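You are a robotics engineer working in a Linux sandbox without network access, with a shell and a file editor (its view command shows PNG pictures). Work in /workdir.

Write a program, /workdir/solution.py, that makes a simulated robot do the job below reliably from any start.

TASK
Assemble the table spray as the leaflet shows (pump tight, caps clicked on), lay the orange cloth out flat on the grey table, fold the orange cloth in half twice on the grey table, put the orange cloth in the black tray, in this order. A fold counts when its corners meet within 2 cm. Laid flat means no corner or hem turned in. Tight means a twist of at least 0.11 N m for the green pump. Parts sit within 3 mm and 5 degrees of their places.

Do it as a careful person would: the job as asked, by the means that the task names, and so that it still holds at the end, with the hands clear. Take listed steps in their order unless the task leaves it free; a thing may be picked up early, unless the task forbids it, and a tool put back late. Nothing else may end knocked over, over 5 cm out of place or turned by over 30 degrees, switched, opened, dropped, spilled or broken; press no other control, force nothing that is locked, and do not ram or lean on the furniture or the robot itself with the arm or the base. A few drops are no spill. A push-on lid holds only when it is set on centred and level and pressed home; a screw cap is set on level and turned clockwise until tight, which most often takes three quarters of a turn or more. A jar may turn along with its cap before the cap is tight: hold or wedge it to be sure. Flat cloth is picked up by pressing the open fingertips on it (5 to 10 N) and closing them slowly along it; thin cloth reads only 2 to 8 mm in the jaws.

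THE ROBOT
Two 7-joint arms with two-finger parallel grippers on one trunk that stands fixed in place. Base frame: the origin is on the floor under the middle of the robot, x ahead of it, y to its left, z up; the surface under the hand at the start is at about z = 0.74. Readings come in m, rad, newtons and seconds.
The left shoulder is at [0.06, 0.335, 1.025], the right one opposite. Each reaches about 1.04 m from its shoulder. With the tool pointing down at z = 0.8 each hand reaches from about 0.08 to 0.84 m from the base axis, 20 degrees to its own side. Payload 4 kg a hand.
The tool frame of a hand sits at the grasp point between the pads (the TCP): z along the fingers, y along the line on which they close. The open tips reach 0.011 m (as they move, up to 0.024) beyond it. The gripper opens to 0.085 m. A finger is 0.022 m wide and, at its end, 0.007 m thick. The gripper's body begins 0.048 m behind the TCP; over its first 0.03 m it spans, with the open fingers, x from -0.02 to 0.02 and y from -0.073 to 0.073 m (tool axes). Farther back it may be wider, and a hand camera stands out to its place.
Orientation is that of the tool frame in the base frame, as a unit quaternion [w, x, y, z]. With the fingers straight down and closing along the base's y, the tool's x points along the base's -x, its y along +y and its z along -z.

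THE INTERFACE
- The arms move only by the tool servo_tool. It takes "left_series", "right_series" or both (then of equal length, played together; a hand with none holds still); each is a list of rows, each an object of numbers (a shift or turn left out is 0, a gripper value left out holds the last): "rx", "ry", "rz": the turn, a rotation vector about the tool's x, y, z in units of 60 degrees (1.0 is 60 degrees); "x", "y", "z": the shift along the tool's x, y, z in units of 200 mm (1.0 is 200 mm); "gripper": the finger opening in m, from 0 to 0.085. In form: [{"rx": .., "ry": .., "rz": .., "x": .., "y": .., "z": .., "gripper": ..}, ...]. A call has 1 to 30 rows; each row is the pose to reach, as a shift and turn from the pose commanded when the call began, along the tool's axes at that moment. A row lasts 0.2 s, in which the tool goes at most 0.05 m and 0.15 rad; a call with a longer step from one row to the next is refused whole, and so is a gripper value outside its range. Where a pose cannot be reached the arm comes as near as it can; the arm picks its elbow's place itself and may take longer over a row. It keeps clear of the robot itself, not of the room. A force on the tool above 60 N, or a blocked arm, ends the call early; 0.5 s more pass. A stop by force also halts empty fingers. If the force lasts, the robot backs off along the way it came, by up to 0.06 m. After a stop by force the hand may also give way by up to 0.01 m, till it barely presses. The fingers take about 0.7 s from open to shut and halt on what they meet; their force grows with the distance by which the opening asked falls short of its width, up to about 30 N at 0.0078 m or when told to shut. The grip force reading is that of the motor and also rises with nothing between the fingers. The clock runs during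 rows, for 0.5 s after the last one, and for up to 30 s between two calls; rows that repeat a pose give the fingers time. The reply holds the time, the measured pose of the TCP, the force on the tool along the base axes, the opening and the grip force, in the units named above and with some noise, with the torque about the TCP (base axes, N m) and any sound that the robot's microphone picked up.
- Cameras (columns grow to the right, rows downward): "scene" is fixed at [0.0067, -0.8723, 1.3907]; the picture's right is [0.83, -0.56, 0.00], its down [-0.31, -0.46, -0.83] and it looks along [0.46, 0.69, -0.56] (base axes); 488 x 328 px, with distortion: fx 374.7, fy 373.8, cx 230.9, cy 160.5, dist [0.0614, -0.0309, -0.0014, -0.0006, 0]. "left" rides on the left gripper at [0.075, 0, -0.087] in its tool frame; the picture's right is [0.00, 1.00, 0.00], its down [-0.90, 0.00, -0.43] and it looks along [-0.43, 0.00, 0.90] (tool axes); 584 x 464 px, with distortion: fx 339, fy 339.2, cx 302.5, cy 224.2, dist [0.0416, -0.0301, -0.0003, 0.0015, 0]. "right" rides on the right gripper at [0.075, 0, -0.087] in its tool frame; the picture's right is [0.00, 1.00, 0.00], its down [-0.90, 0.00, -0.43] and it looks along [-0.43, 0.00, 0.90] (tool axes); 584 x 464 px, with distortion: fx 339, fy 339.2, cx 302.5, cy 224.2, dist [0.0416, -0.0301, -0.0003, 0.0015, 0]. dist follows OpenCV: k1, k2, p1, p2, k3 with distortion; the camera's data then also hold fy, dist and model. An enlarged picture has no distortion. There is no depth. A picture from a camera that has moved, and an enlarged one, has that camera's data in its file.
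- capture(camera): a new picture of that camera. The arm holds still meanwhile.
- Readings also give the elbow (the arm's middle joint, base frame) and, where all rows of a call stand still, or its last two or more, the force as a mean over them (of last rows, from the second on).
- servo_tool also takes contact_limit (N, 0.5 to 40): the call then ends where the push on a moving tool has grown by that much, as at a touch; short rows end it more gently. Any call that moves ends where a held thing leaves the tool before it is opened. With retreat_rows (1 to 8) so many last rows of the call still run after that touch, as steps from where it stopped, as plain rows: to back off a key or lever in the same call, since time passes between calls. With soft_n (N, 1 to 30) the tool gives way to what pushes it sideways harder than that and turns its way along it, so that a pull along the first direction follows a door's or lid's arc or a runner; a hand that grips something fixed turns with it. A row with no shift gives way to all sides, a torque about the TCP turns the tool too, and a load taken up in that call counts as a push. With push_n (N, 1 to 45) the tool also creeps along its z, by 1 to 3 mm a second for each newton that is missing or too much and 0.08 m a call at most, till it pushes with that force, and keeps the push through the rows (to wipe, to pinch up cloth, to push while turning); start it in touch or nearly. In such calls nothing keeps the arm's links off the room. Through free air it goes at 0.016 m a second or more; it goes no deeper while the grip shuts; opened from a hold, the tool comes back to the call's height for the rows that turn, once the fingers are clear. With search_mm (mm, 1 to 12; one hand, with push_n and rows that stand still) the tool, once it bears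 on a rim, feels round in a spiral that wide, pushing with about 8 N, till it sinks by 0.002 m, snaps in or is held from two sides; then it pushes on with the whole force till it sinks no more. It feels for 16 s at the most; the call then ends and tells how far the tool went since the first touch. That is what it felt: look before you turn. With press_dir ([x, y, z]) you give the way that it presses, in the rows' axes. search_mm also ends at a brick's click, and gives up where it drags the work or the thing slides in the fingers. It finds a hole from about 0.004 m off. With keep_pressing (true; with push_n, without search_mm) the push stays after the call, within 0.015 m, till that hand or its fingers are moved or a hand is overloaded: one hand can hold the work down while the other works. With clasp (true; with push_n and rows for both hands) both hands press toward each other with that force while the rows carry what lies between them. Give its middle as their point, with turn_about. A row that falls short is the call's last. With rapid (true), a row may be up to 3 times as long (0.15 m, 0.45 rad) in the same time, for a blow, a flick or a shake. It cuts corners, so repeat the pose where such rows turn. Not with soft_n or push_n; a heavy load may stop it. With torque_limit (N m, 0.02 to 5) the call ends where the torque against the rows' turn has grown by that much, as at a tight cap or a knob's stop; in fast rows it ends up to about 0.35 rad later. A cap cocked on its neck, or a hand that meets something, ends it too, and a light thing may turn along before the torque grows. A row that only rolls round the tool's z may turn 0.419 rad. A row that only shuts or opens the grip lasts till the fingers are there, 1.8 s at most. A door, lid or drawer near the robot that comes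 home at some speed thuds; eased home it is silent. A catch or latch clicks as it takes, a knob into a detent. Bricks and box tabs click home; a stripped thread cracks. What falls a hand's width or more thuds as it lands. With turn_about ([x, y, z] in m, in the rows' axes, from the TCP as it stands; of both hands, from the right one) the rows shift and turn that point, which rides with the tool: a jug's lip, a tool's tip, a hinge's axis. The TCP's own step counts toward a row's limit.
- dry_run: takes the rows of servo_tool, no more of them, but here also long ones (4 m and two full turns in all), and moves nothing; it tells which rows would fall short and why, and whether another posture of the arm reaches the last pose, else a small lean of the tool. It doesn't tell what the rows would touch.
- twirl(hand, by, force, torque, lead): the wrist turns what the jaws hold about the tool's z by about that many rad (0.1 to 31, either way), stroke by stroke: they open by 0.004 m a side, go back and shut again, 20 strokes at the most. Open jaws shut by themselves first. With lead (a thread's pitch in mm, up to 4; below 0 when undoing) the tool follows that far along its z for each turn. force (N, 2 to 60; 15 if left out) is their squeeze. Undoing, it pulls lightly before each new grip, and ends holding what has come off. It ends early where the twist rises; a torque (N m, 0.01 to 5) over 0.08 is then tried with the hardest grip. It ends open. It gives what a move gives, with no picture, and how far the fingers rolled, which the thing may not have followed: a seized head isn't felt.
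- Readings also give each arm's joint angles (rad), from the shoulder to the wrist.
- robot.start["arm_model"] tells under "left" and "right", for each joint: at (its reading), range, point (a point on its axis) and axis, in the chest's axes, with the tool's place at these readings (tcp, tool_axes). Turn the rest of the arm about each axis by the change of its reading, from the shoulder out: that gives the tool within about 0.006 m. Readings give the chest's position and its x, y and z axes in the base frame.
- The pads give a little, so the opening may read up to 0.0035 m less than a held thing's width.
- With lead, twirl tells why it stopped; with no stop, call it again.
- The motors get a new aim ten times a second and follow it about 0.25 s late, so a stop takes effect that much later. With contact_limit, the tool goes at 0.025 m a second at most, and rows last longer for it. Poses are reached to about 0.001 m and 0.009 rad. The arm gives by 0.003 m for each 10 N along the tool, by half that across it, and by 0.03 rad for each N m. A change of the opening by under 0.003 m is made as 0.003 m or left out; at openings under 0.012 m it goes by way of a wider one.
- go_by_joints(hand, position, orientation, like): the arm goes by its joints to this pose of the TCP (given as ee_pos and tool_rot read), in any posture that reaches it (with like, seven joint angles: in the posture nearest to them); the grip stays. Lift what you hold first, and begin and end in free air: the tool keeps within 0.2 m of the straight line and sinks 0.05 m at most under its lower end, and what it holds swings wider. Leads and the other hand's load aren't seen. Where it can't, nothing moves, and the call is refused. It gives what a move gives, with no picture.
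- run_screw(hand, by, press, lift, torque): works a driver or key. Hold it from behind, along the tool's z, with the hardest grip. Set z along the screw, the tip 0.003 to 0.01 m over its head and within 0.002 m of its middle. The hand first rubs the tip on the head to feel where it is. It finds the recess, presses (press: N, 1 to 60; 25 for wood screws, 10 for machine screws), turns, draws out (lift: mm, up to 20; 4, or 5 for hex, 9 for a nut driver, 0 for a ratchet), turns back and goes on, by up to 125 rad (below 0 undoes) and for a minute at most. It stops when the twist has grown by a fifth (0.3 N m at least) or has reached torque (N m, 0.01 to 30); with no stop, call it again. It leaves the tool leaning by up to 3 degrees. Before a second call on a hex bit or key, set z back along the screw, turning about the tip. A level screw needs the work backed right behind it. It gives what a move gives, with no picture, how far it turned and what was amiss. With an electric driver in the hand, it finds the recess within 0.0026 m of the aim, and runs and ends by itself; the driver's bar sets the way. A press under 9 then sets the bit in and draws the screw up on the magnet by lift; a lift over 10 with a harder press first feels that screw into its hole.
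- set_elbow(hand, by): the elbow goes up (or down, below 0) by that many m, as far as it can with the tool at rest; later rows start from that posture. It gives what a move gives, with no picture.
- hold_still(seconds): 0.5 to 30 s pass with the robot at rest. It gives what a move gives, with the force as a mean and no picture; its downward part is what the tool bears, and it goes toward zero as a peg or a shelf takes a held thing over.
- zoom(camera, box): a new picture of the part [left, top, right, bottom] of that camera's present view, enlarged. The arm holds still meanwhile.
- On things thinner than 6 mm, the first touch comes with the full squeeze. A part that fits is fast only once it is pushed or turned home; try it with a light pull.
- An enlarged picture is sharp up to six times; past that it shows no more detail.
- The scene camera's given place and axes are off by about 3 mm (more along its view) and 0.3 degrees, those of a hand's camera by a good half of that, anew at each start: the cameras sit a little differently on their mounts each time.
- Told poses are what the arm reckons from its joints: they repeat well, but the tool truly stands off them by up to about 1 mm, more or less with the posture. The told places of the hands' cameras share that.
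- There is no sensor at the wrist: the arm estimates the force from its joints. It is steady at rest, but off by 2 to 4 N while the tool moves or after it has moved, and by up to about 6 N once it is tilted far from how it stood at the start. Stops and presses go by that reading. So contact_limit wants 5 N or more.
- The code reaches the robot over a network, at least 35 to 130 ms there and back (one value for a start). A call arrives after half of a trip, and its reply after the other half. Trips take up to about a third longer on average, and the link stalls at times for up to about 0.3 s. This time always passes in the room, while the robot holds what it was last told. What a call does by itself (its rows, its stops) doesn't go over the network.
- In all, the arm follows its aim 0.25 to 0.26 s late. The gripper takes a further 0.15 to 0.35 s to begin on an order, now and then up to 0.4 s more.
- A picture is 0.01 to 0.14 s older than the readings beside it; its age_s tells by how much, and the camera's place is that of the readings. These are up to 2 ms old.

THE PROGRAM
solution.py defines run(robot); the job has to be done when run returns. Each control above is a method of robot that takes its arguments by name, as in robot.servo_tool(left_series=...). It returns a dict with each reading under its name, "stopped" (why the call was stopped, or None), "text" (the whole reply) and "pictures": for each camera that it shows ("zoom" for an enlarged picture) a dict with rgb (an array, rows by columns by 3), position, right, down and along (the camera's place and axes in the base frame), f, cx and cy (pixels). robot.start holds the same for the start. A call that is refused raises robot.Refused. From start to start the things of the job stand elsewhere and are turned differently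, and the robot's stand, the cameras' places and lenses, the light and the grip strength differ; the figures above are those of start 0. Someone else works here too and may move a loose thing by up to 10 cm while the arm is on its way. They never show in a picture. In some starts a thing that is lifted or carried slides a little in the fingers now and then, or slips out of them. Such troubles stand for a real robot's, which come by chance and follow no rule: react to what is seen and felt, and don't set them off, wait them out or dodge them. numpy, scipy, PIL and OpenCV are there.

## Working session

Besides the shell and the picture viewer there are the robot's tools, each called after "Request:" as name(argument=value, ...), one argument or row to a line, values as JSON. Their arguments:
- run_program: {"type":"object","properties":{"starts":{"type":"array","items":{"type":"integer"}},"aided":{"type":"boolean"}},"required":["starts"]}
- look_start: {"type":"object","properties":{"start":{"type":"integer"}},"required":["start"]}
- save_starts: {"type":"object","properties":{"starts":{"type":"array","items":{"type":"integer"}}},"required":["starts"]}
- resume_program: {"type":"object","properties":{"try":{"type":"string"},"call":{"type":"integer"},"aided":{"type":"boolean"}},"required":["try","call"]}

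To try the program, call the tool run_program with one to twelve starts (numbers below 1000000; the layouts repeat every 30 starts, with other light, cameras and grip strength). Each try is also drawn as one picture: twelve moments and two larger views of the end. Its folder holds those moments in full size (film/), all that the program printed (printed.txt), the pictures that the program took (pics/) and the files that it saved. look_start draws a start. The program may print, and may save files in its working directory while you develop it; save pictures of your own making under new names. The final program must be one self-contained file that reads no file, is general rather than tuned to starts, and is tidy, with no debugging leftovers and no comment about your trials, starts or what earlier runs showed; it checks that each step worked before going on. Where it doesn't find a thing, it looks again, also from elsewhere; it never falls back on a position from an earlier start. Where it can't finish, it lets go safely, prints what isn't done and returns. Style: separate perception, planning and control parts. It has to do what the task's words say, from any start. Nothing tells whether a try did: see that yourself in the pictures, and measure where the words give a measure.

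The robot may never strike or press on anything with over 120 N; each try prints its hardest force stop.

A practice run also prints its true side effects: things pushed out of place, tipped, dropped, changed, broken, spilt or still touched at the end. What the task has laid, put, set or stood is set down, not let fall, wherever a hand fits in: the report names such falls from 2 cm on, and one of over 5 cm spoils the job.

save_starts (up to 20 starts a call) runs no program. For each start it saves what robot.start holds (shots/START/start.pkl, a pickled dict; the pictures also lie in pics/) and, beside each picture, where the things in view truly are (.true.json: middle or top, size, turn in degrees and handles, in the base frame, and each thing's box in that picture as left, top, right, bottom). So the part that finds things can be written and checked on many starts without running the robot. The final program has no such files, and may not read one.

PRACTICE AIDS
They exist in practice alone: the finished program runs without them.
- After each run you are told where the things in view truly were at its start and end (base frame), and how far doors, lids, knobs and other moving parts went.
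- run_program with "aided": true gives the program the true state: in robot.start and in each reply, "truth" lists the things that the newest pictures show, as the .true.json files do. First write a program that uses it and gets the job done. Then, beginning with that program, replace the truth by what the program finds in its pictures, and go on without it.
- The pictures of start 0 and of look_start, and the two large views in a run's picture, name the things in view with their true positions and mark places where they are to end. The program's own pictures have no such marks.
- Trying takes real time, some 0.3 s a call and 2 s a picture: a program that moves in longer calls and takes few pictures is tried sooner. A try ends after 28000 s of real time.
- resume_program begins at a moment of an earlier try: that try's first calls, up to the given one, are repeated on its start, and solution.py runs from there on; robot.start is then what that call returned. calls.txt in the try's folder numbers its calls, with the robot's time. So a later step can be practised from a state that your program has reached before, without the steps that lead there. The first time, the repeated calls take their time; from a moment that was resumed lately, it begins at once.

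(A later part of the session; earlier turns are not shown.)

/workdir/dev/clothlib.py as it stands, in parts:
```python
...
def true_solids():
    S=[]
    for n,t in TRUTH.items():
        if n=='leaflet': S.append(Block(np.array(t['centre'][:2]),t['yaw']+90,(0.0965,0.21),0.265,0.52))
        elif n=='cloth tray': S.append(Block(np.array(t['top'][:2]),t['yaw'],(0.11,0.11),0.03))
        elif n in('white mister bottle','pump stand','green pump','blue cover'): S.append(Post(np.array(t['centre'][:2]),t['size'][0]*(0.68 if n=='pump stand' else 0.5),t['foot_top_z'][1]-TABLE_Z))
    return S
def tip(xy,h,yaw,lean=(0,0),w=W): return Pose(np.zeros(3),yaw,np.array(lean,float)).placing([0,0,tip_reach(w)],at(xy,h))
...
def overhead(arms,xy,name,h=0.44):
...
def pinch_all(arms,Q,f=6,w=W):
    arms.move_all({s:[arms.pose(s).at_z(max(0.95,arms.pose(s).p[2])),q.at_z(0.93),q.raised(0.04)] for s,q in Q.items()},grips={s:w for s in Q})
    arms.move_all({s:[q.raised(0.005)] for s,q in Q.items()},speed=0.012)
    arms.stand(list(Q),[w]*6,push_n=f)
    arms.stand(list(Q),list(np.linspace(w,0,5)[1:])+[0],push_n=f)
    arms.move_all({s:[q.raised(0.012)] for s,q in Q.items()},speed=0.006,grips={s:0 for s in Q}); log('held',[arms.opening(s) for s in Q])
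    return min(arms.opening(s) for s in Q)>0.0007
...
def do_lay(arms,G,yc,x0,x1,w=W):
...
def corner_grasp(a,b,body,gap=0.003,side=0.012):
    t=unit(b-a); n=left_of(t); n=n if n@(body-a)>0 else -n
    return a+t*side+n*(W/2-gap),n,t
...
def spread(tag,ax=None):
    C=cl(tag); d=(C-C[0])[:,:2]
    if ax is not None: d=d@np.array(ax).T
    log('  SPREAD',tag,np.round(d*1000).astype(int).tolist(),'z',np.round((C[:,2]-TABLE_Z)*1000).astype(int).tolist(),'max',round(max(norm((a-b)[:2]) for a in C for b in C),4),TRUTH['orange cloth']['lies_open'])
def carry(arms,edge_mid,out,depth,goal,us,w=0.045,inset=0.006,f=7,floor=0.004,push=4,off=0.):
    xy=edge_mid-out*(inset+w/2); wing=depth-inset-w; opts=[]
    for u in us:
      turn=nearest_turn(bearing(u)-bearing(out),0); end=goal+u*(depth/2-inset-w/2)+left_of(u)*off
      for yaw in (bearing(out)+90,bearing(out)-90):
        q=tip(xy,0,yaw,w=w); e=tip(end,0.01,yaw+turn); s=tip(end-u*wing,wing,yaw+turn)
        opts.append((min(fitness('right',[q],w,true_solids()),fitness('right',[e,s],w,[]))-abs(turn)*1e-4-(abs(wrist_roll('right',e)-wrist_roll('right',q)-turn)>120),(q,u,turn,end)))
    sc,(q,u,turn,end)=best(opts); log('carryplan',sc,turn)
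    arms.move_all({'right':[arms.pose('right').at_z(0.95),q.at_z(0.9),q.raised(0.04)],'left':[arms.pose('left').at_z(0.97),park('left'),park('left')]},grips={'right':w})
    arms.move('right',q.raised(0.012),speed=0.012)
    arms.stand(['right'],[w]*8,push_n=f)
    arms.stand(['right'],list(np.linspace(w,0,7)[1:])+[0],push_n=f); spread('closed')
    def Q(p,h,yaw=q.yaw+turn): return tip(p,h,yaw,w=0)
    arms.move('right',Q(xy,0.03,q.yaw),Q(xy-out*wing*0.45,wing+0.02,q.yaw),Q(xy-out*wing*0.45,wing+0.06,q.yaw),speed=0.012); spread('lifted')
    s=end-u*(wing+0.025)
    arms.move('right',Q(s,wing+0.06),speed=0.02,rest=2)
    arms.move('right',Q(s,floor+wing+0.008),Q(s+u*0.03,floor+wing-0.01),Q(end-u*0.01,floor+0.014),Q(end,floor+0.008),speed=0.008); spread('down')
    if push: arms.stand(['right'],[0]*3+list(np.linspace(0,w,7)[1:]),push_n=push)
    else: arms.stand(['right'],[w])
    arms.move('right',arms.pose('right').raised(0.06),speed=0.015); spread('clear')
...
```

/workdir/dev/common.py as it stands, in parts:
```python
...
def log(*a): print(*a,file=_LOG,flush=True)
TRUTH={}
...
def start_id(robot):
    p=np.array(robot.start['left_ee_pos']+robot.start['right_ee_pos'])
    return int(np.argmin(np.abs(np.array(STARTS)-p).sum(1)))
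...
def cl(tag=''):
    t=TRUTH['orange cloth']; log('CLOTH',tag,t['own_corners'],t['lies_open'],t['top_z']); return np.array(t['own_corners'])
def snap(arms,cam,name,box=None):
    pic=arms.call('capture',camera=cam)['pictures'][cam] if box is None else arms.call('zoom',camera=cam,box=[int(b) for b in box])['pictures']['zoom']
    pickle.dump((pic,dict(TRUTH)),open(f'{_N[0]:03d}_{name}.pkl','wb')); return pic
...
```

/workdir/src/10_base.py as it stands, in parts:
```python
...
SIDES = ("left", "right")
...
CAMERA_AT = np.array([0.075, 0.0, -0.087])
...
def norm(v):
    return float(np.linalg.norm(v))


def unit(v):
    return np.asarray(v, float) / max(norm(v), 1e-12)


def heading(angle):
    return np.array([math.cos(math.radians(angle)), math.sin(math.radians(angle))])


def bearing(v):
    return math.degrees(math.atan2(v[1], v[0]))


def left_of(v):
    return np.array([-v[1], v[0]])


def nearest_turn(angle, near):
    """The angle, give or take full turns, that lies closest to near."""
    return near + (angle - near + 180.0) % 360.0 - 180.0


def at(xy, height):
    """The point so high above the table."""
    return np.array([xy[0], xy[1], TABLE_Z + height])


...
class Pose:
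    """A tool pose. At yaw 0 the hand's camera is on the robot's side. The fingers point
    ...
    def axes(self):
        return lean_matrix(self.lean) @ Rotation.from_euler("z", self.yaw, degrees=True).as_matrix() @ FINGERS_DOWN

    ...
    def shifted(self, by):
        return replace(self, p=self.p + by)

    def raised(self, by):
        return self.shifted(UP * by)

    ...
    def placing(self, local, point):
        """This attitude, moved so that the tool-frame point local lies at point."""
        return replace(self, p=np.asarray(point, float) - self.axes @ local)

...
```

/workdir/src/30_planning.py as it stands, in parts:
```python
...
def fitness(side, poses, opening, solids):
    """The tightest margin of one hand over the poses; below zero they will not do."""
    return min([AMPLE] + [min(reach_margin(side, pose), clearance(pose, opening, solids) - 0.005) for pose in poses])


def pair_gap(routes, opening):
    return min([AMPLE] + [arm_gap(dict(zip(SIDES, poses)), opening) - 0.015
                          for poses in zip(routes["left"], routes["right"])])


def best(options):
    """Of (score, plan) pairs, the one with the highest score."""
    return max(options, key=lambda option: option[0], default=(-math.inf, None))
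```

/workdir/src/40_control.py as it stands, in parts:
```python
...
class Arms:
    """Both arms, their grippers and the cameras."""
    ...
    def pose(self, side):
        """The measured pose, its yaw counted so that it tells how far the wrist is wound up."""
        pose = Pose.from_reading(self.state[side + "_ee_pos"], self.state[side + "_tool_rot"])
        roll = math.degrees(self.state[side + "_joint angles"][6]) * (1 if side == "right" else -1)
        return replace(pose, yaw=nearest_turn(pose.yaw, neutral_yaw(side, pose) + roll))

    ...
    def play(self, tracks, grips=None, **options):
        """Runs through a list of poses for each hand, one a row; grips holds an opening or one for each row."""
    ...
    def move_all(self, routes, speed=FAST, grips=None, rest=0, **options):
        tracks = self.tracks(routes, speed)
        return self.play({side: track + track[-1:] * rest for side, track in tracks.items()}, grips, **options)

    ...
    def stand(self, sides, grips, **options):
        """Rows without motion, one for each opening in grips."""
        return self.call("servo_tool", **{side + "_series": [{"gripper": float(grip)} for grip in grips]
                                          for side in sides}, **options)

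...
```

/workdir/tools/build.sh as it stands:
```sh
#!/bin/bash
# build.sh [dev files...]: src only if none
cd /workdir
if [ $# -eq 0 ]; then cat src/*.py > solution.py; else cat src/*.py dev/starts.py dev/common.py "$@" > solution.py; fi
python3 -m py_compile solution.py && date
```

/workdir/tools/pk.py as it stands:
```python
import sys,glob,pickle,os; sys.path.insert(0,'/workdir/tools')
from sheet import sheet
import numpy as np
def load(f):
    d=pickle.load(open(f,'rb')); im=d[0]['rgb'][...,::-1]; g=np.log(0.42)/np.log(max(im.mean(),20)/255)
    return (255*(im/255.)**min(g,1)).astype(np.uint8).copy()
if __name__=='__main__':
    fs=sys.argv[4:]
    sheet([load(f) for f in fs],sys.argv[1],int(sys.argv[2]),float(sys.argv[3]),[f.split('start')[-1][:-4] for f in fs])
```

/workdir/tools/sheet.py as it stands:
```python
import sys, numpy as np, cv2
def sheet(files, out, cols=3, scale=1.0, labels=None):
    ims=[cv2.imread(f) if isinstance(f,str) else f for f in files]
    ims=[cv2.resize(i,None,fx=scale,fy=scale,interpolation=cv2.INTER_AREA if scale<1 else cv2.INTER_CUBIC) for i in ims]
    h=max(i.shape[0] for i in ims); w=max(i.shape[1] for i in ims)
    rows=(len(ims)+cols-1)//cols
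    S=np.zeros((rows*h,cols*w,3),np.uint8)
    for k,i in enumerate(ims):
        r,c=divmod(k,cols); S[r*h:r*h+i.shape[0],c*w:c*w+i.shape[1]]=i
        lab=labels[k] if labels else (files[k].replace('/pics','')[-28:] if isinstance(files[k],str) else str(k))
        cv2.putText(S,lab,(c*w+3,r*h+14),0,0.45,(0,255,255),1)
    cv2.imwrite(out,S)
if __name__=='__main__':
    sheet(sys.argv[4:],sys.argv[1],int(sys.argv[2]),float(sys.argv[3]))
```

```bash
cd /workdir && for r in 5 9 22 24 3 16; do echo "== $r"; grep -E "SPREAD|ERR|sides|plan|reach" runs/012_start$r/log.txt | sed 's/  SPREAD//; s/\.0,/,/g; s/\.0\]/]/g' | cut -c1-110 | grep -v "^plan"; done; python3 tools/pk.py v/a.png 6 0.5 $(for r in 5 9 22 24 3 16; do ls runs/012_start$r/*lay0.pkl; done; for k in fold1 fold2 tray; do for r in 5 9 22 24 3 16; do ls runs/012_start$r/*$k.pkl; done; done)
```

```text
== 5
sides [0.294  0.2921 0.2901 0.2953]
foldplan 0.013444284670915563
ERR1 [[5, -1], [6, -5]]
foldplan 0.009966189887178782
ERR2 [[3, -1], [-3, -10], [-6, 1]]
 fold2 [[0, 0], [6, -1], [9, -2], [3, -11]] z [18, 3, 5, 12] max 0.0114 0.27
carryplan 0.02826561472039571 -17.34385279604288
 closed [[0, 0], [4, 1], [6, 0], [3, -7]] z [3, 1, 2, 1] max 0.0081 0.24
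 lifted [[0, 0], [-68, -66], [-66, -66], [2, -7]] z [196, 4, 6, 184] max 0.0948 0.17
 down [[0, 0], [61, 238], [47, 231], [-7, -8]] z [7, 2, 1, 5] max 0.2552 0.41
 clear [[0, 0], [87, 249], [73, 242], [-2, -10]] z [8, 2, 1, 6] max 0.2739 0.43
 end [[0, 0], [87, 249], [73, 242], [-2, -10]] z [8, 2, 1, 6] max 0.2739 0.43
== 9
sides [0.2352 0.2892 0.2893 0.2365]
sides [0.2973 0.2913 0.293  0.2949]
foldplan 0.002860875739448648
ERR1 [[17, -5], [-3, -12]]
foldplan 0.014828042800732803
ERR2 [[11, -6], [12, -5], [48, 85]]
 fold2 [[0, 0], [-38, -90], [-26, -95], [-25, -94]] z [14, 1, 8, 16] max 0.0985 0.26
carryplan 0.013763823604896808 -42.36176395103254
 closed [[0, 0], [-30, -92], [-15, -95], [-11, -93]] z [12, 1, 14, 22] max 0.0968 0.22
 lifted [[0, 0], [28, -108], [-28, -82], [-37, -85]] z [145, 1, 89, 102] max 0.1116 0.15
 down [[0, 0], [102, 115], [-50, -35], [-59, -33]] z [18, 22, 8, 7] max 0.2187 0.25
 clear [[0, 0], [103, 98], [-37, -48], [-46, -46]] z [31, 20, 8, 8] max 0.2072 0.26
 end [[0, 0], [103, 98], [-37, -48], [-46, -46]] z [31, 20, 8, 8] max 0.2072 0.26
== 22
sides [0.2923 0.2842 0.2903 0.2974]
sides [0.2953 0.2924 0.2942 0.2915]
foldplan 0.007475298593281163
ERR1 [[20, -3], [1, -6]]
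foldplan 0.014051929515395068
ERR2 [[14, -6], [10, -10], [10, 3]]
 fold2 [[0, 0], [3, 4], [-11, 9], [-1, 13]] z [20, 9, 5, 21] max 0.0149 0.26
carryplan -0.0010820586458254692 -10.82058645825515
 closed [[0, 0], [1, 2], [-11, -3], [-7, 7]] z [6, 3, 4, 10] max 0.013 0.23
 lifted [[0, 0], [-2, 0], [-13, -3], [-8, 6]] z [143, 138, 135, 150] max 0.0133 0.11
 down [[0, 0], [-2, 0], [2, 0], [-8, 8]] z [12, 9, 6, 15] max 0.0128 0.22
 clear [[0, 0], [1, 1], [11, 17], [-3, 6]] z [11, 8, 6, 14] max 0.0202 0.26
 end [[0, 0], [1, 1], [11, 17], [-3, 6]] z [11, 8, 6, 14] max 0.0202 0.26
== 24
sides [0.2952 0.285  0.285  0.2901]
sides [0.2974 0.2913 0.2924 0.2906]
foldplan 0.025402242492693582
ERR1 [[9, -4], [-10, -1]]
foldplan 0.014051929515395068
ERR2 [[4, -5], [-13, 4], [85, 108]]
 fold2 [[0, 0], [17, -8], [13, -3], [89, 111]] z [15, 10, 2, 28] max 0.1423 0.26
carryplan 0.027359379225150107 -26.40620774849893
 closed [[0, 0], [13, -14], [11, -13], [78, 68]] z [10, 8, 1, 27] max 0.1051 0.22
 lifted [[0, 0], [13, -9], [-70, -24], [59, 26]] z [161, 155, 28, 164] max 0.1384 0.17
 down [[0, 0], [84, 40], [59, 125], [93, 42]] z [6, 5, 6, 40] max 0.1382 0.27
 clear [[0, 0], [96, 61], [66, 144], [110, 68]] z [5, 5, 7, 38] max 0.1584 0.29
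 end [[0, 0], [96, 61], [66, 144], [110, 68]] z [5, 5, 7, 38] max 0.1584 0.29
== 3
sides [0.2932 0.2892 0.278  0.2793]
sides [0.2958 0.2887 0.2898 0.2882]
foldplan 0.0038879616066335
ERR1 [[6, -3], [-0, -2]]
foldplan 0.011436236201572317
ERR2 [[1, -5], [4, -25], [1, -19]]
 fold2 [[0, 0], [-5, 20], [-6, 25], [-3, 6]] z [10, 6, 4, 11] max 0.0257 0.28
carryplan 0.009349506809842749 -41.739072318513024
 closed [[0, 0], [-9, 15], [-13, 16], [-7, 3]] z [17, 25, 17, 22] max 0.0206 0.23
 lifted [[0, 0], [-9, 15], [-15, 22], [-8, 4]] z [148, 162, 160, 157] max 0.0266 0.1
 down [[0, 0], [-4, 20], [-7, 30], [-12, 10]] z [16, 23, 17, 22] max 0.0308 0.23
 clear [[0, 0], [12, 19], [16, 28], [1, 6]] z [10, 9, 6, 11] max 0.0322 0.28
 end [[0, 0], [12, 19], [16, 28], [1, 6]] z [10, 9, 6, 11] max 0.0322 0.28
== 16
sides [0.2926 0.2896 0.2783 0.2839]
sides [0.2959 0.2897 0.2888 0.2893]
foldplan 0.01297141000751115
ERR1 [[20, -10], [-6, -6]]
foldplan 0.014051929515395068
ERR2 [[12, -10], [4, -14], [10, -7]]
 fold2 [[0, 0], [8, 5], [-5, 14], [6, 8]] z [15, 8, 10, 25] max 0.0158 0.27
carryplan 0.014236227680397855 1.5643459392252055
 closed [[0, 0], [7, 8], [-2, 7], [4, 3]] z [5, 1, 9, 8] max 0.0106 0.23
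 lifted [[0, 0], [9, 7], [-2, 2], [5, -3]] z [141, 137, 143, 149] max 0.0121 0.12
 down [[0, 0], [7, 8], [-1, 4], [5, 1]] z [8, 6, 13, 14] max 0.0106 0.23
 clear [[0, 0], [5, 11], [-3, 10], [1, 3]] z [12, 9, 15, 16] max 0.0121 0.26
 end [[0, 0], [5, 11], [-3, 10], [1, 3]] z [12, 9, 15, 16] max 0.0121 0.26
```

View /workdir/v/a.png

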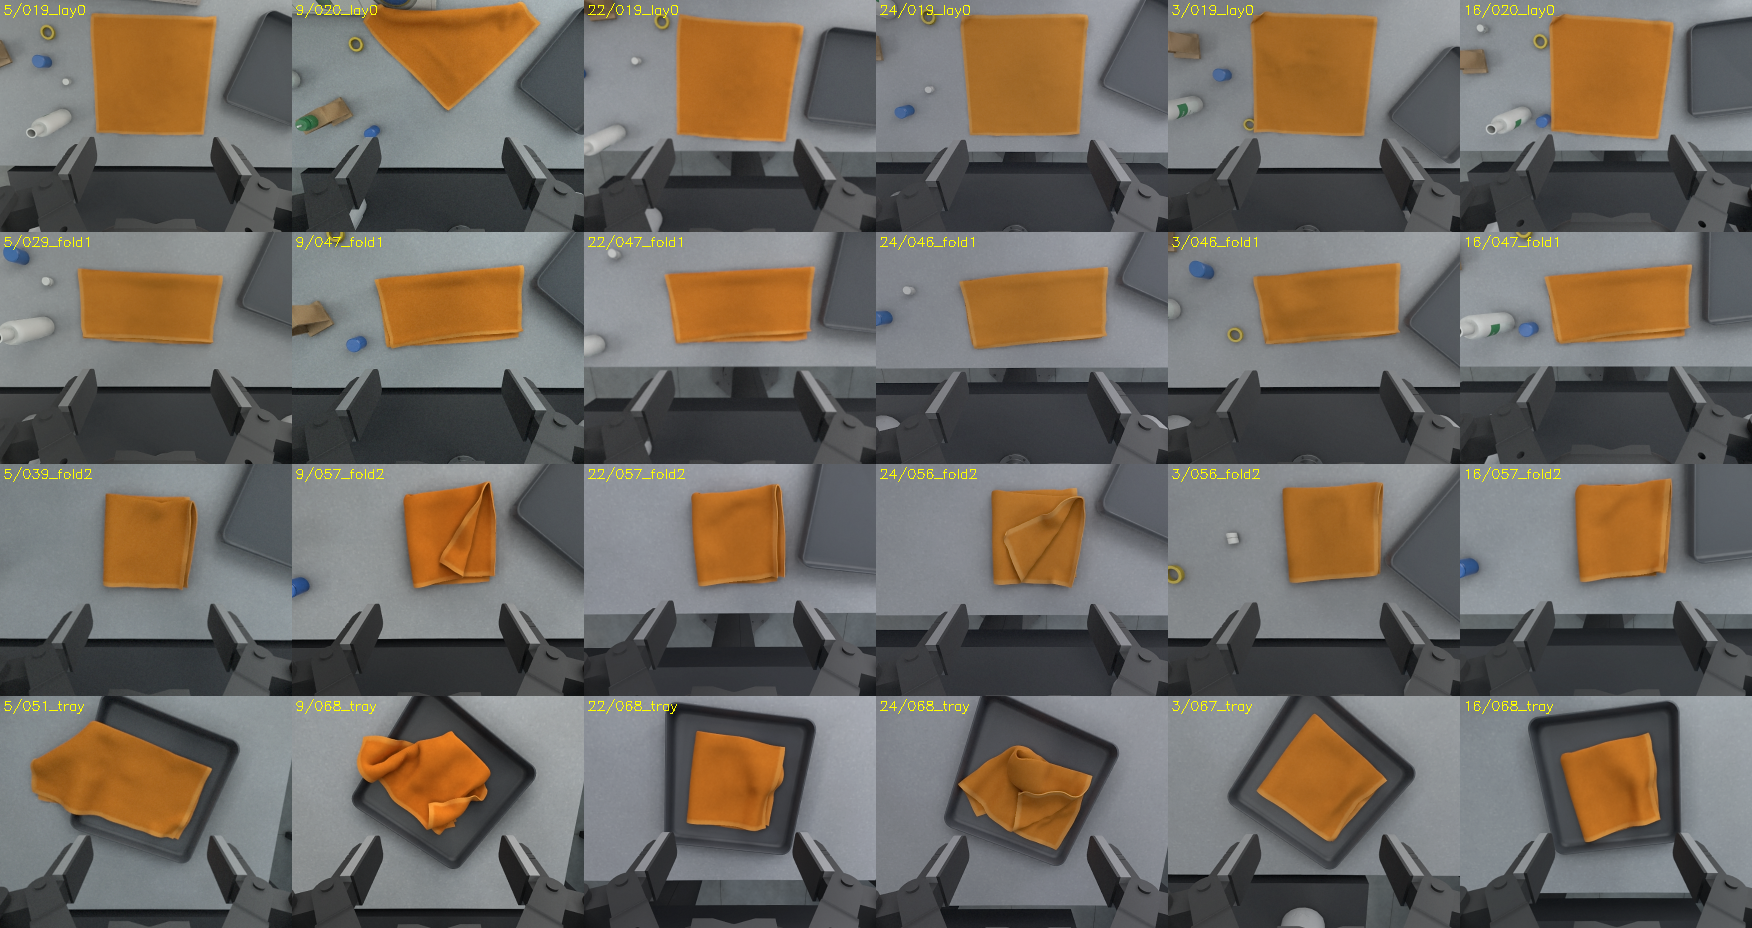

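```bash
cd /workdir && for r in 22 16; do echo "== $r"; awk '/CLOTH lay1/{f=1} /CLOTH fold1/{print; exit} f' runs/012_start$r/log.txt | grep -E "CLOTH|held" | cut -c1-130;  awk '/CLOTH pinched/{f=1} /CLOTH over/{exit} f' runs/012_start$r/log.txt | grep servo | cut -c1-170; done; ls runs/012_start*/*lay[01].pkl | tr '\n' ' '
cat >> dev/clothlib.py <<'E'
def lift_fold(arms,ends,u,half,goal,w=0.04,tilt=0,side=0.014,one=False,f=7,hend=0.008):
    """ends: both ends of the fold line; u: stroke direction; half: length of each half; goal: where the crease is to lie"""
    S=true_solids(); mid=(ends[0]+ends[1])/2; t=unit(ends[1]-ends[0]); n=left_of(t); n=n if n@u>0 else -n
    span=norm(ends[1]-ends[0])-2*side; wing=half-w/2; turn=nearest_turn(bearing(u)-bearing(n),0); t2=heading(bearing(t)+turn)
    def route(k,yaw):
        a=mid+t*k*span/2; e=goal+t2*k*(span/2); L=-t*k*tilt; L2=-t2*k*tilt; s=e-u*(wing+0.03)
        def Q(p,h): return tip(p,h,yaw+turn,L2,0)
        return [tip(a,0,yaw,L,w),tip(a,0.03,yaw,L,0),tip(a,wing+0.015,yaw,L,0),Q(s,wing+0.015),Q(s,wing+0.006),Q(s+u*0.035,wing-0.012),Q(e-u*0.012,hend+0.008),Q(e,hend)]
    opts=[]; yaws=(bearing(n)+90,bearing(n)-90)
    if one:
        for y in yaws: r=route(0,y); opts.append((fitness('right',r,w,S),{'right':r}))
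    else:
      for k in (1,-1):
        for a in yaws:
            for b in yaws:
                rt={'left':route(k,a),'right':route(-k,b)}; opts.append((min(fitness('left',rt['left'],w,S),fitness('right',rt['right'],w,S),pair_gap(rt,w)),rt))
    sc,rt=best(opts); log('foldplan',sc); H=list(rt)
    pinch_all(arms,{s:rt[s][0] for s in H},f,w); cl('pinched')
    arms.move_all({s:rt[s][1:5] for s in H},speed=0.014,rest=2); cl('hang'); snap(arms,'scene','lifted')
    arms.move_all({s:rt[s][5:] for s in H},speed=0.011); cl('down')
    arms.stand(H,[0.03]); arms.move_all({s:[arms.pose(s).shifted(-0.03*arms.pose(s).axes[:,2]),arms.pose(s).shifted(-0.03*arms.pose(s).axes[:,2]).raised(0.06)] for s in H},speed=0.015)
def two_lift_folds(arms,C,one=False):
    c=C.mean(0); o=np.argsort(C[:,0]); near=sorted(o[:2],key=lambda i:C[i,1]); far=sorted(o[2:],key=lambda i:C[i,1])
    x,y=np.eye(2)
    lift_fold(arms,(C[near]+C[far])/2,x,0.148,c+x*0.03)
    C=overhead(arms,c-x*0.04,'fold1',0.38)[:,:2]; log('ERR1',np.round((C[far]-C[near])*1000).tolist())
    A=[(C[near[k]]+C[far[k]])/2 for k in (0,1)]; yy=unit(A[1]-A[0]); xx=-left_of(yy); m=(A[0]+A[1])/2
    lift_fold(arms,[m,m+xx*0.14],y,0.148,m+xx*0.07+y*0.04,w=0.045,tilt=0 if one else 12,side=0.016,one=one,hend=0.012)
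    C=overhead(arms,m+xx*0.07-y*0.03,'fold2',0.3)[:,:2]; log('ERR2',np.round((C[[far[0],far[1],near[1]]]-C[near[0]])*1000).tolist()); spread('fold2')
    return C
E
cat > dev/fold1.py <<'E'
def run(robot):
    arms=Arms(robot)
    for t in robot.start['truth']: TRUTH[t['name']]=t
    snap(arms,'scene','s0'); snap(arms,'left','s1')
    two_lift_folds(arms,cl('flat')[:,:2])
E
tools/build.sh dev/clothlib.py dev/fold1.py
```

```text
== 22
CLOTH lay1 [[0.615, 0.211, 0.751], [0.628, -0.084, 0.741], [0.336, -0.1, 0.745], [0.324, 0.194, 0.743]] 1.0 0.751
held [0.0036, 0.0032]
CLOTH pinched [[0.6, 0.211, 0.759], [0.612, -0.084, 0.748], [0.349, -0.098, 0.745], [0.338, 0.196, 0.743]] 0.94 0.761
CLOTH over [[0.375, 0.193, 0.76], [0.388, -0.1, 0.75], [0.348, -0.098, 0.745], [0.338, 0.196, 0.743]] 0.52 0.767
CLOTH fold1 [[0.339, 0.19, 0.745], [0.368, -0.1, 0.758], [0.348, -0.098, 0.745], [0.338, 0.196, 0.743]] 0.52 0.758
  [43] 108.1 servo  L [0.3749, 0.1818, 0.7724] y272 l[0. 0.] F[0.8, 1.2, 1.4] o0.0036 g17 R [0.3857, -0.0892, 0.7734] y272 l[-0.  0.] F[1.1, -1.9, 1.9] o0.0032 g8  
== 16
CLOTH lay1 [[0.563, 0.185, 0.751], [0.586, -0.11, 0.741], [0.297, -0.13, 0.751], [0.275, 0.158, 0.749]] 1.0 0.751
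held [0.0036, 0.0029]
CLOTH pinched [[0.549, 0.183, 0.761], [0.571, -0.112, 0.747], [0.309, -0.125, 0.751], [0.294, 0.163, 0.748]] 0.94 0.761
CLOTH over [[0.326, 0.162, 0.761], [0.347, -0.132, 0.749], [0.308, -0.124, 0.752], [0.294, 0.163, 0.749]] 0.51 0.765
CLOTH fold1 [[0.288, 0.157, 0.744], [0.329, -0.133, 0.756], [0.308, -0.125, 0.751], [0.294, 0.163, 0.749]] 0.52 0.756
  [43] 110.4 servo  L [0.3257, 0.1508, 0.7727] y94 l[0. 0.] F[0.0, -0.1, 1.2] o0.0036 g18 R [0.3464, -0.1208, 0.7732] y274 l[0. 0.] F[-0.1, -0.3, -0.1] o0.0029 g24  
runs/012_start16/020_lay0.pkl runs/012_start16/037_lay1.pkl runs/012_start22/019_lay0.pkl runs/012_start22/037_lay1.pkl runs/012_start24/019_lay0.pkl runs/012_start24/036_lay1.pkl runs/012_start3/019_lay0.pkl runs/012_start3/036_lay1.pkl runs/012_start5/019_lay0.pkl runs/012_start9/020_lay0.pkl runs/012_start9/037_lay1.pkl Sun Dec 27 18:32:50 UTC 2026
```

Request:
resume_program(
  try="012_start5",
  call=19,
  aided=true,
)

```text
start 5: the program ran to its end; ended at 121 s after 26 calls; force stops 0; side effects: none; picture: runs/013_start5/film.png
truly, at the start (base frame, m): white mister bottle middle [0.331, 0.276, 0.803], turned -165.0 degrees; yellow neck ring middle [0.538, 0.285, 0.744], turned 64.0 degrees; green pump middle [0.487, 0.423, 0.809], turned -70.0 degrees; spray button middle [0.424, 0.252, 0.748], turned -69.0 degrees; blue cover middle [0.471, 0.302, 0.756], turned -109.0 degrees; orange cloth middle [0.363, 0.054, 0.757], its own corners [[0.456, 0.095, 0.748], [0.426, 0.005, 0.743], [0.413, -0.06, 0.743], [0.217, 0.091, 0.753]], 29% lying open; grey table top [0.53, 0.09, 0.74], turned -90.0 degrees; cloth tray top [0.442, -0.28, 0.744], turned -110.0 degrees; pump stand middle [0.487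, 0.423, 0.786], turned -70.0 degrees
truly, at the end (base frame, m): white mister bottle middle [0.331, 0.276, 0.803], turned -165.0 degrees; yellow neck ring middle [0.538, 0.285, 0.744], turned 64.0 degrees; green pump middle [0.487, 0.423, 0.809], turned -70.0 degrees; spray button middle [0.424, 0.252, 0.748], turned -69.0 degrees; blue cover middle [0.471, 0.302, 0.756], turned -109.0 degrees; orange cloth middle [0.394, 0.025, 0.746], its own corners [[0.323, -0.037, 0.744], [0.323, -0.046, 0.752], [0.322, -0.049, 0.745], [0.334, -0.049, 0.741]], 26% lying open; grey table top [0.53, 0.09, 0.74], turned -90.0 degrees; cloth tray top [0.442, -0.28, 0.744], turned -110.0 degrees; pump stand middle [0.487, 0.423, 0.786], turned -70.0 degrees; black tray middle [0.442, -0.28, 0.755], turned -110.0 degrees; leaflet middle [0.711, 0.129, 0.873], turned -96.0 degrees
```

```bash
cd /workdir && grep -E "CLOTH|SPREAD|ERR|plan|reach|held" runs/013_start5/log.txt | cut -c1-140; python3 tools/pk.py v/a.png 4 0.7 runs/013_start5/*{lifted,fold1,fold2}.pkl
```

```text
CLOTH flat [[0.284, 0.191, 0.741], [0.281, -0.103, 0.746], [0.573, -0.112, 0.741], [0.579, 0.178, 0.741]] 1.0 0.748
foldplan 0.024403892751606007
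held [0.0028, 0.0032]
CLOTH pinched [[0.299, 0.192, 0.741], [0.293, -0.103, 0.746], [0.561, -0.112, 0.741], [0.564, 0.182, 0.741]] 0.93 0.76
CLOTH hang [[0.297, 0.188, 0.741], [0.288, -0.105, 0.742], [0.298, -0.109, 0.741], [0.302, 0.182, 0.741]] 0.12 0.886
CLOTH down [[0.323, 0.191, 0.743], [0.324, -0.106, 0.748], [0.326, -0.11, 0.742], [0.327, 0.186, 0.742]] 0.5 0.76
CLOTH fold1 [[0.322, 0.191, 0.743], [0.324, -0.106, 0.748], [0.326, -0.11, 0.741], [0.327, 0.186, 0.742]] 0.51 0.751
ERR1 [[2.0, -4.0], [5.0, -5.0]]
foldplan 0.01746752865809234
held [0.0044, 0.0052]
CLOTH pinched [[0.317, 0.167, 0.742], [0.32, -0.083, 0.748], [0.321, -0.086, 0.741], [0.323, 0.166, 0.741]] 0.44 0.767
CLOTH hang [[0.326, -0.079, 0.743], [0.32, -0.091, 0.749], [0.325, -0.086, 0.741], [0.335, -0.069, 0.741]] 0.08 0.888
CLOTH down [[0.321, -0.035, 0.744], [0.321, -0.044, 0.752], [0.32, -0.047, 0.745], [0.332, -0.048, 0.741]] 0.24 0.768
CLOTH fold2 [[0.323, -0.037, 0.744], [0.323, -0.046, 0.752], [0.322, -0.049, 0.745], [0.334, -0.049, 0.741]] 0.26 0.762
ERR2 [[-1.0, -3.0], [11.0, -3.0], [0.0, 9.0]]
CLOTH fold2 [[0.323, -0.037, 0.744], [0.323, -0.046, 0.752], [0.322, -0.049, 0.745], [0.334, -0.049, 0.741]] 0.26 0.762
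  SPREAD fold2 [[0, 0], [0, -9], [-1, -12], [11, -12]] z [4, 12, 5, 1] max 0.0163 0.26
```

View /workdir/v/a.png

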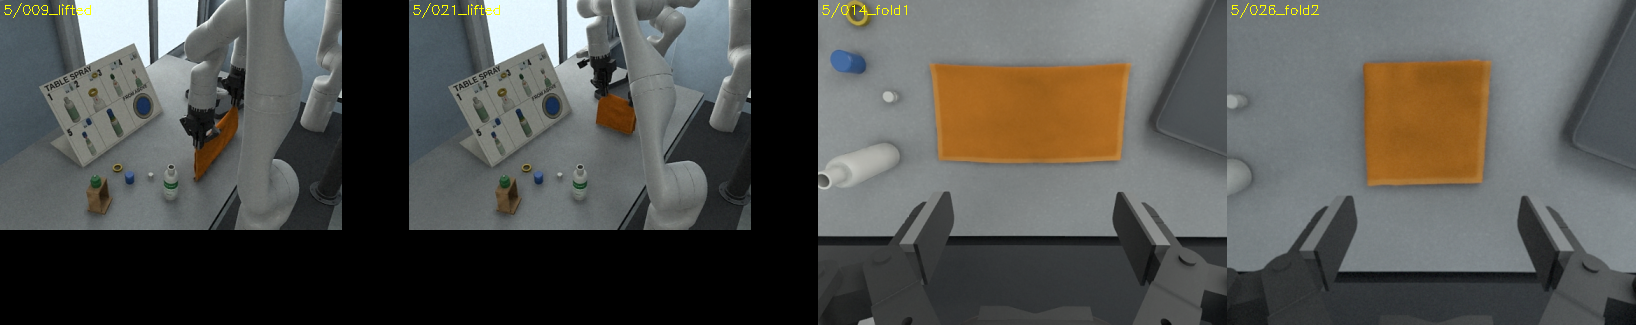

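```bash
cd /workdir && python3 - <<'E'
s=open('dev/clothlib.py').read()
s=s.replace("return [tip(a,0,yaw,L,w),tip(a,0.03,yaw,L,0),tip(a,wing+0.015,yaw,L,0),Q(s,wing+0.015),Q(s,wing+0.006),Q(s+u*0.035,wing-0.012),Q(e-u*0.012,hend+0.008),Q(e,hend)]",
"return [tip(a,0,yaw,L,w),tip(a,0.03,yaw,L,0),tip(a,half+0.015,yaw,L,0),Q(s,half+0.015),Q(s,half-0.004),Q(s+u*0.035,wing-0.012),Q(e-u*0.012,hend+0.008),Q(e,hend)]")
s=s.replace("push=4,off=0.):","push=4,off=0.,adv=0):")
s=s.replace("""    if push: arms.stand(['right'],[0]*3+list(np.linspace(0,w,7)[1:]),push_n=push)
""","""    G=[0]*3+list(np.linspace(0,w,7)[1:]); p=arms.pose('right')
    if push: arms.play({'right':[p.shifted(np.r_[u,0]*g/2*adv) for g in G]},{'right':G},push_n=push)
""")
s=s.replace("end=goal+u*(depth/2-inset-w/2)+","end=goal+u*(depth/2-inset-w/2-adv*w/2)+")
s=s.replace("; cl('hang'); snap(arms,'scene','lifted')","; cl('hang')")
s+='''
def survey_shots(arms):
    for k,y in enumerate((0.12,0.24)):
        arms.move_all({s:[Pose(np.array([0.42,y*g,1.08]),0.,np.array([30.,0]))] for s,g in zip(SIDES,(1,-1))})
        for s in SIDES: snap(arms,s,f'far{k}{s}')
    for k,(x,y) in enumerate(((0.56,0.30),(0.42,0.16))):
        arms.move_all({s:[Pose(np.zeros(3),180.,np.array([20.,0])).placing(CAMERA_AT,at([x,y*g],0.44))] for s,g in zip(SIDES,(1,-1))})
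        for s in SIDES: snap(arms,s,f'top{k}{s}')
'''
open('dev/clothlib.py','w').write(s)
E
cat > dev/cloth5.py <<'E'
VARS=[dict(o=0.07,w=0.045,inset=0.010,push=4,adv=0),dict(o=0.035,w=0.045,inset=0.010,push=4,adv=0),dict(o=0.035,w=0.045,inset=0.010,push=4,adv=1),
      dict(o=0.07,w=0.045,inset=0.010,push=4,adv=1),dict(o=0.05,w=0.04,inset=0.016,push=6,adv=1),dict(o=0.05,w=0.058,inset=0.008,push=4,adv=1)]
def run(robot):
    arms=Arms(robot); sid=start_id(robot)
    for t in robot.start['truth']: TRUTH[t['name']]=t
    survey_shots(arms)
    c=np.array(TRUTH['orange cloth']['centre'])[:2]; C=overhead(arms,c,'heap',0.36)[:,:2]
    edge=TRUTH['grey table']['top'][0]-0.34; tr=TRUTH['cloth tray']; a=np.radians(tr['yaw']%90)
    yc=tr['top'][1]+0.11*(np.cos(a)+np.sin(a))+0.175
    x0=max(0.215,edge-0.04); x1=x0+0.325
    G=[]
    for i,j in ((3,2),(2,3)):
        n=unit(c-C[i]); t=left_of(n); t=t if t@(C[j]-C[i])>0 else -t; G.append((C[i]+n*0.02,n,t))
    do_lay(arms,G,yc,x0,x1,0.044); c=np.array([x1-0.10,yc])
    for k in range(4):
        C=overhead(arms,c,f'lay{k}')[:,:2]
        L=[norm(C[i]-C[(i+1)%4]) for i in range(4)]; log('sides',np.array(L))
        if min(L)>0.287 and TRUTH['orange cloth']['lies_open']>0.96: break
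        if k==3: return
        i=int(np.argmax(np.array(L)+[0.01,0,0,0])); a,b=C[i],C[(i+1)%4]
        do_lay(arms,[corner_grasp(a,b,C.mean(0)),corner_grasp(b,a,C.mean(0))],yc,x0,x1)
    C=two_lift_folds(arms,C,one=sid%2==1); x,y=np.eye(2); home=C.mean(0)+0.07*(x+y)
    for k in range(3):
        i=(sid//2+k*2+(k==2)*(sid%2))%6; v=dict(VARS[i]); o=v.pop('o'); P=np.array([C[:,0].mean(),C[:,1].min()])
        carry(arms,P+x*o,-y,0.143,home,[-y],floor=0,off=o-0.0715,**v)
        D=overhead(arms,home-y*0.03,f'carry{k}',0.3)[:,:2]
        ch=(D-D.mean(0))-(C-C.mean(0)); log('CHANGE',i,np.round(ch*1000).astype(int).tolist(),'max',round(max(norm(a-b) for a in D for b in D),4)); C=D
        if max(norm(a-b) for a in D for b in D)>0.04: break
E
tools/build.sh dev/clothlib.py dev/cloth5.py
```

```text
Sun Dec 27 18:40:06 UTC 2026
```

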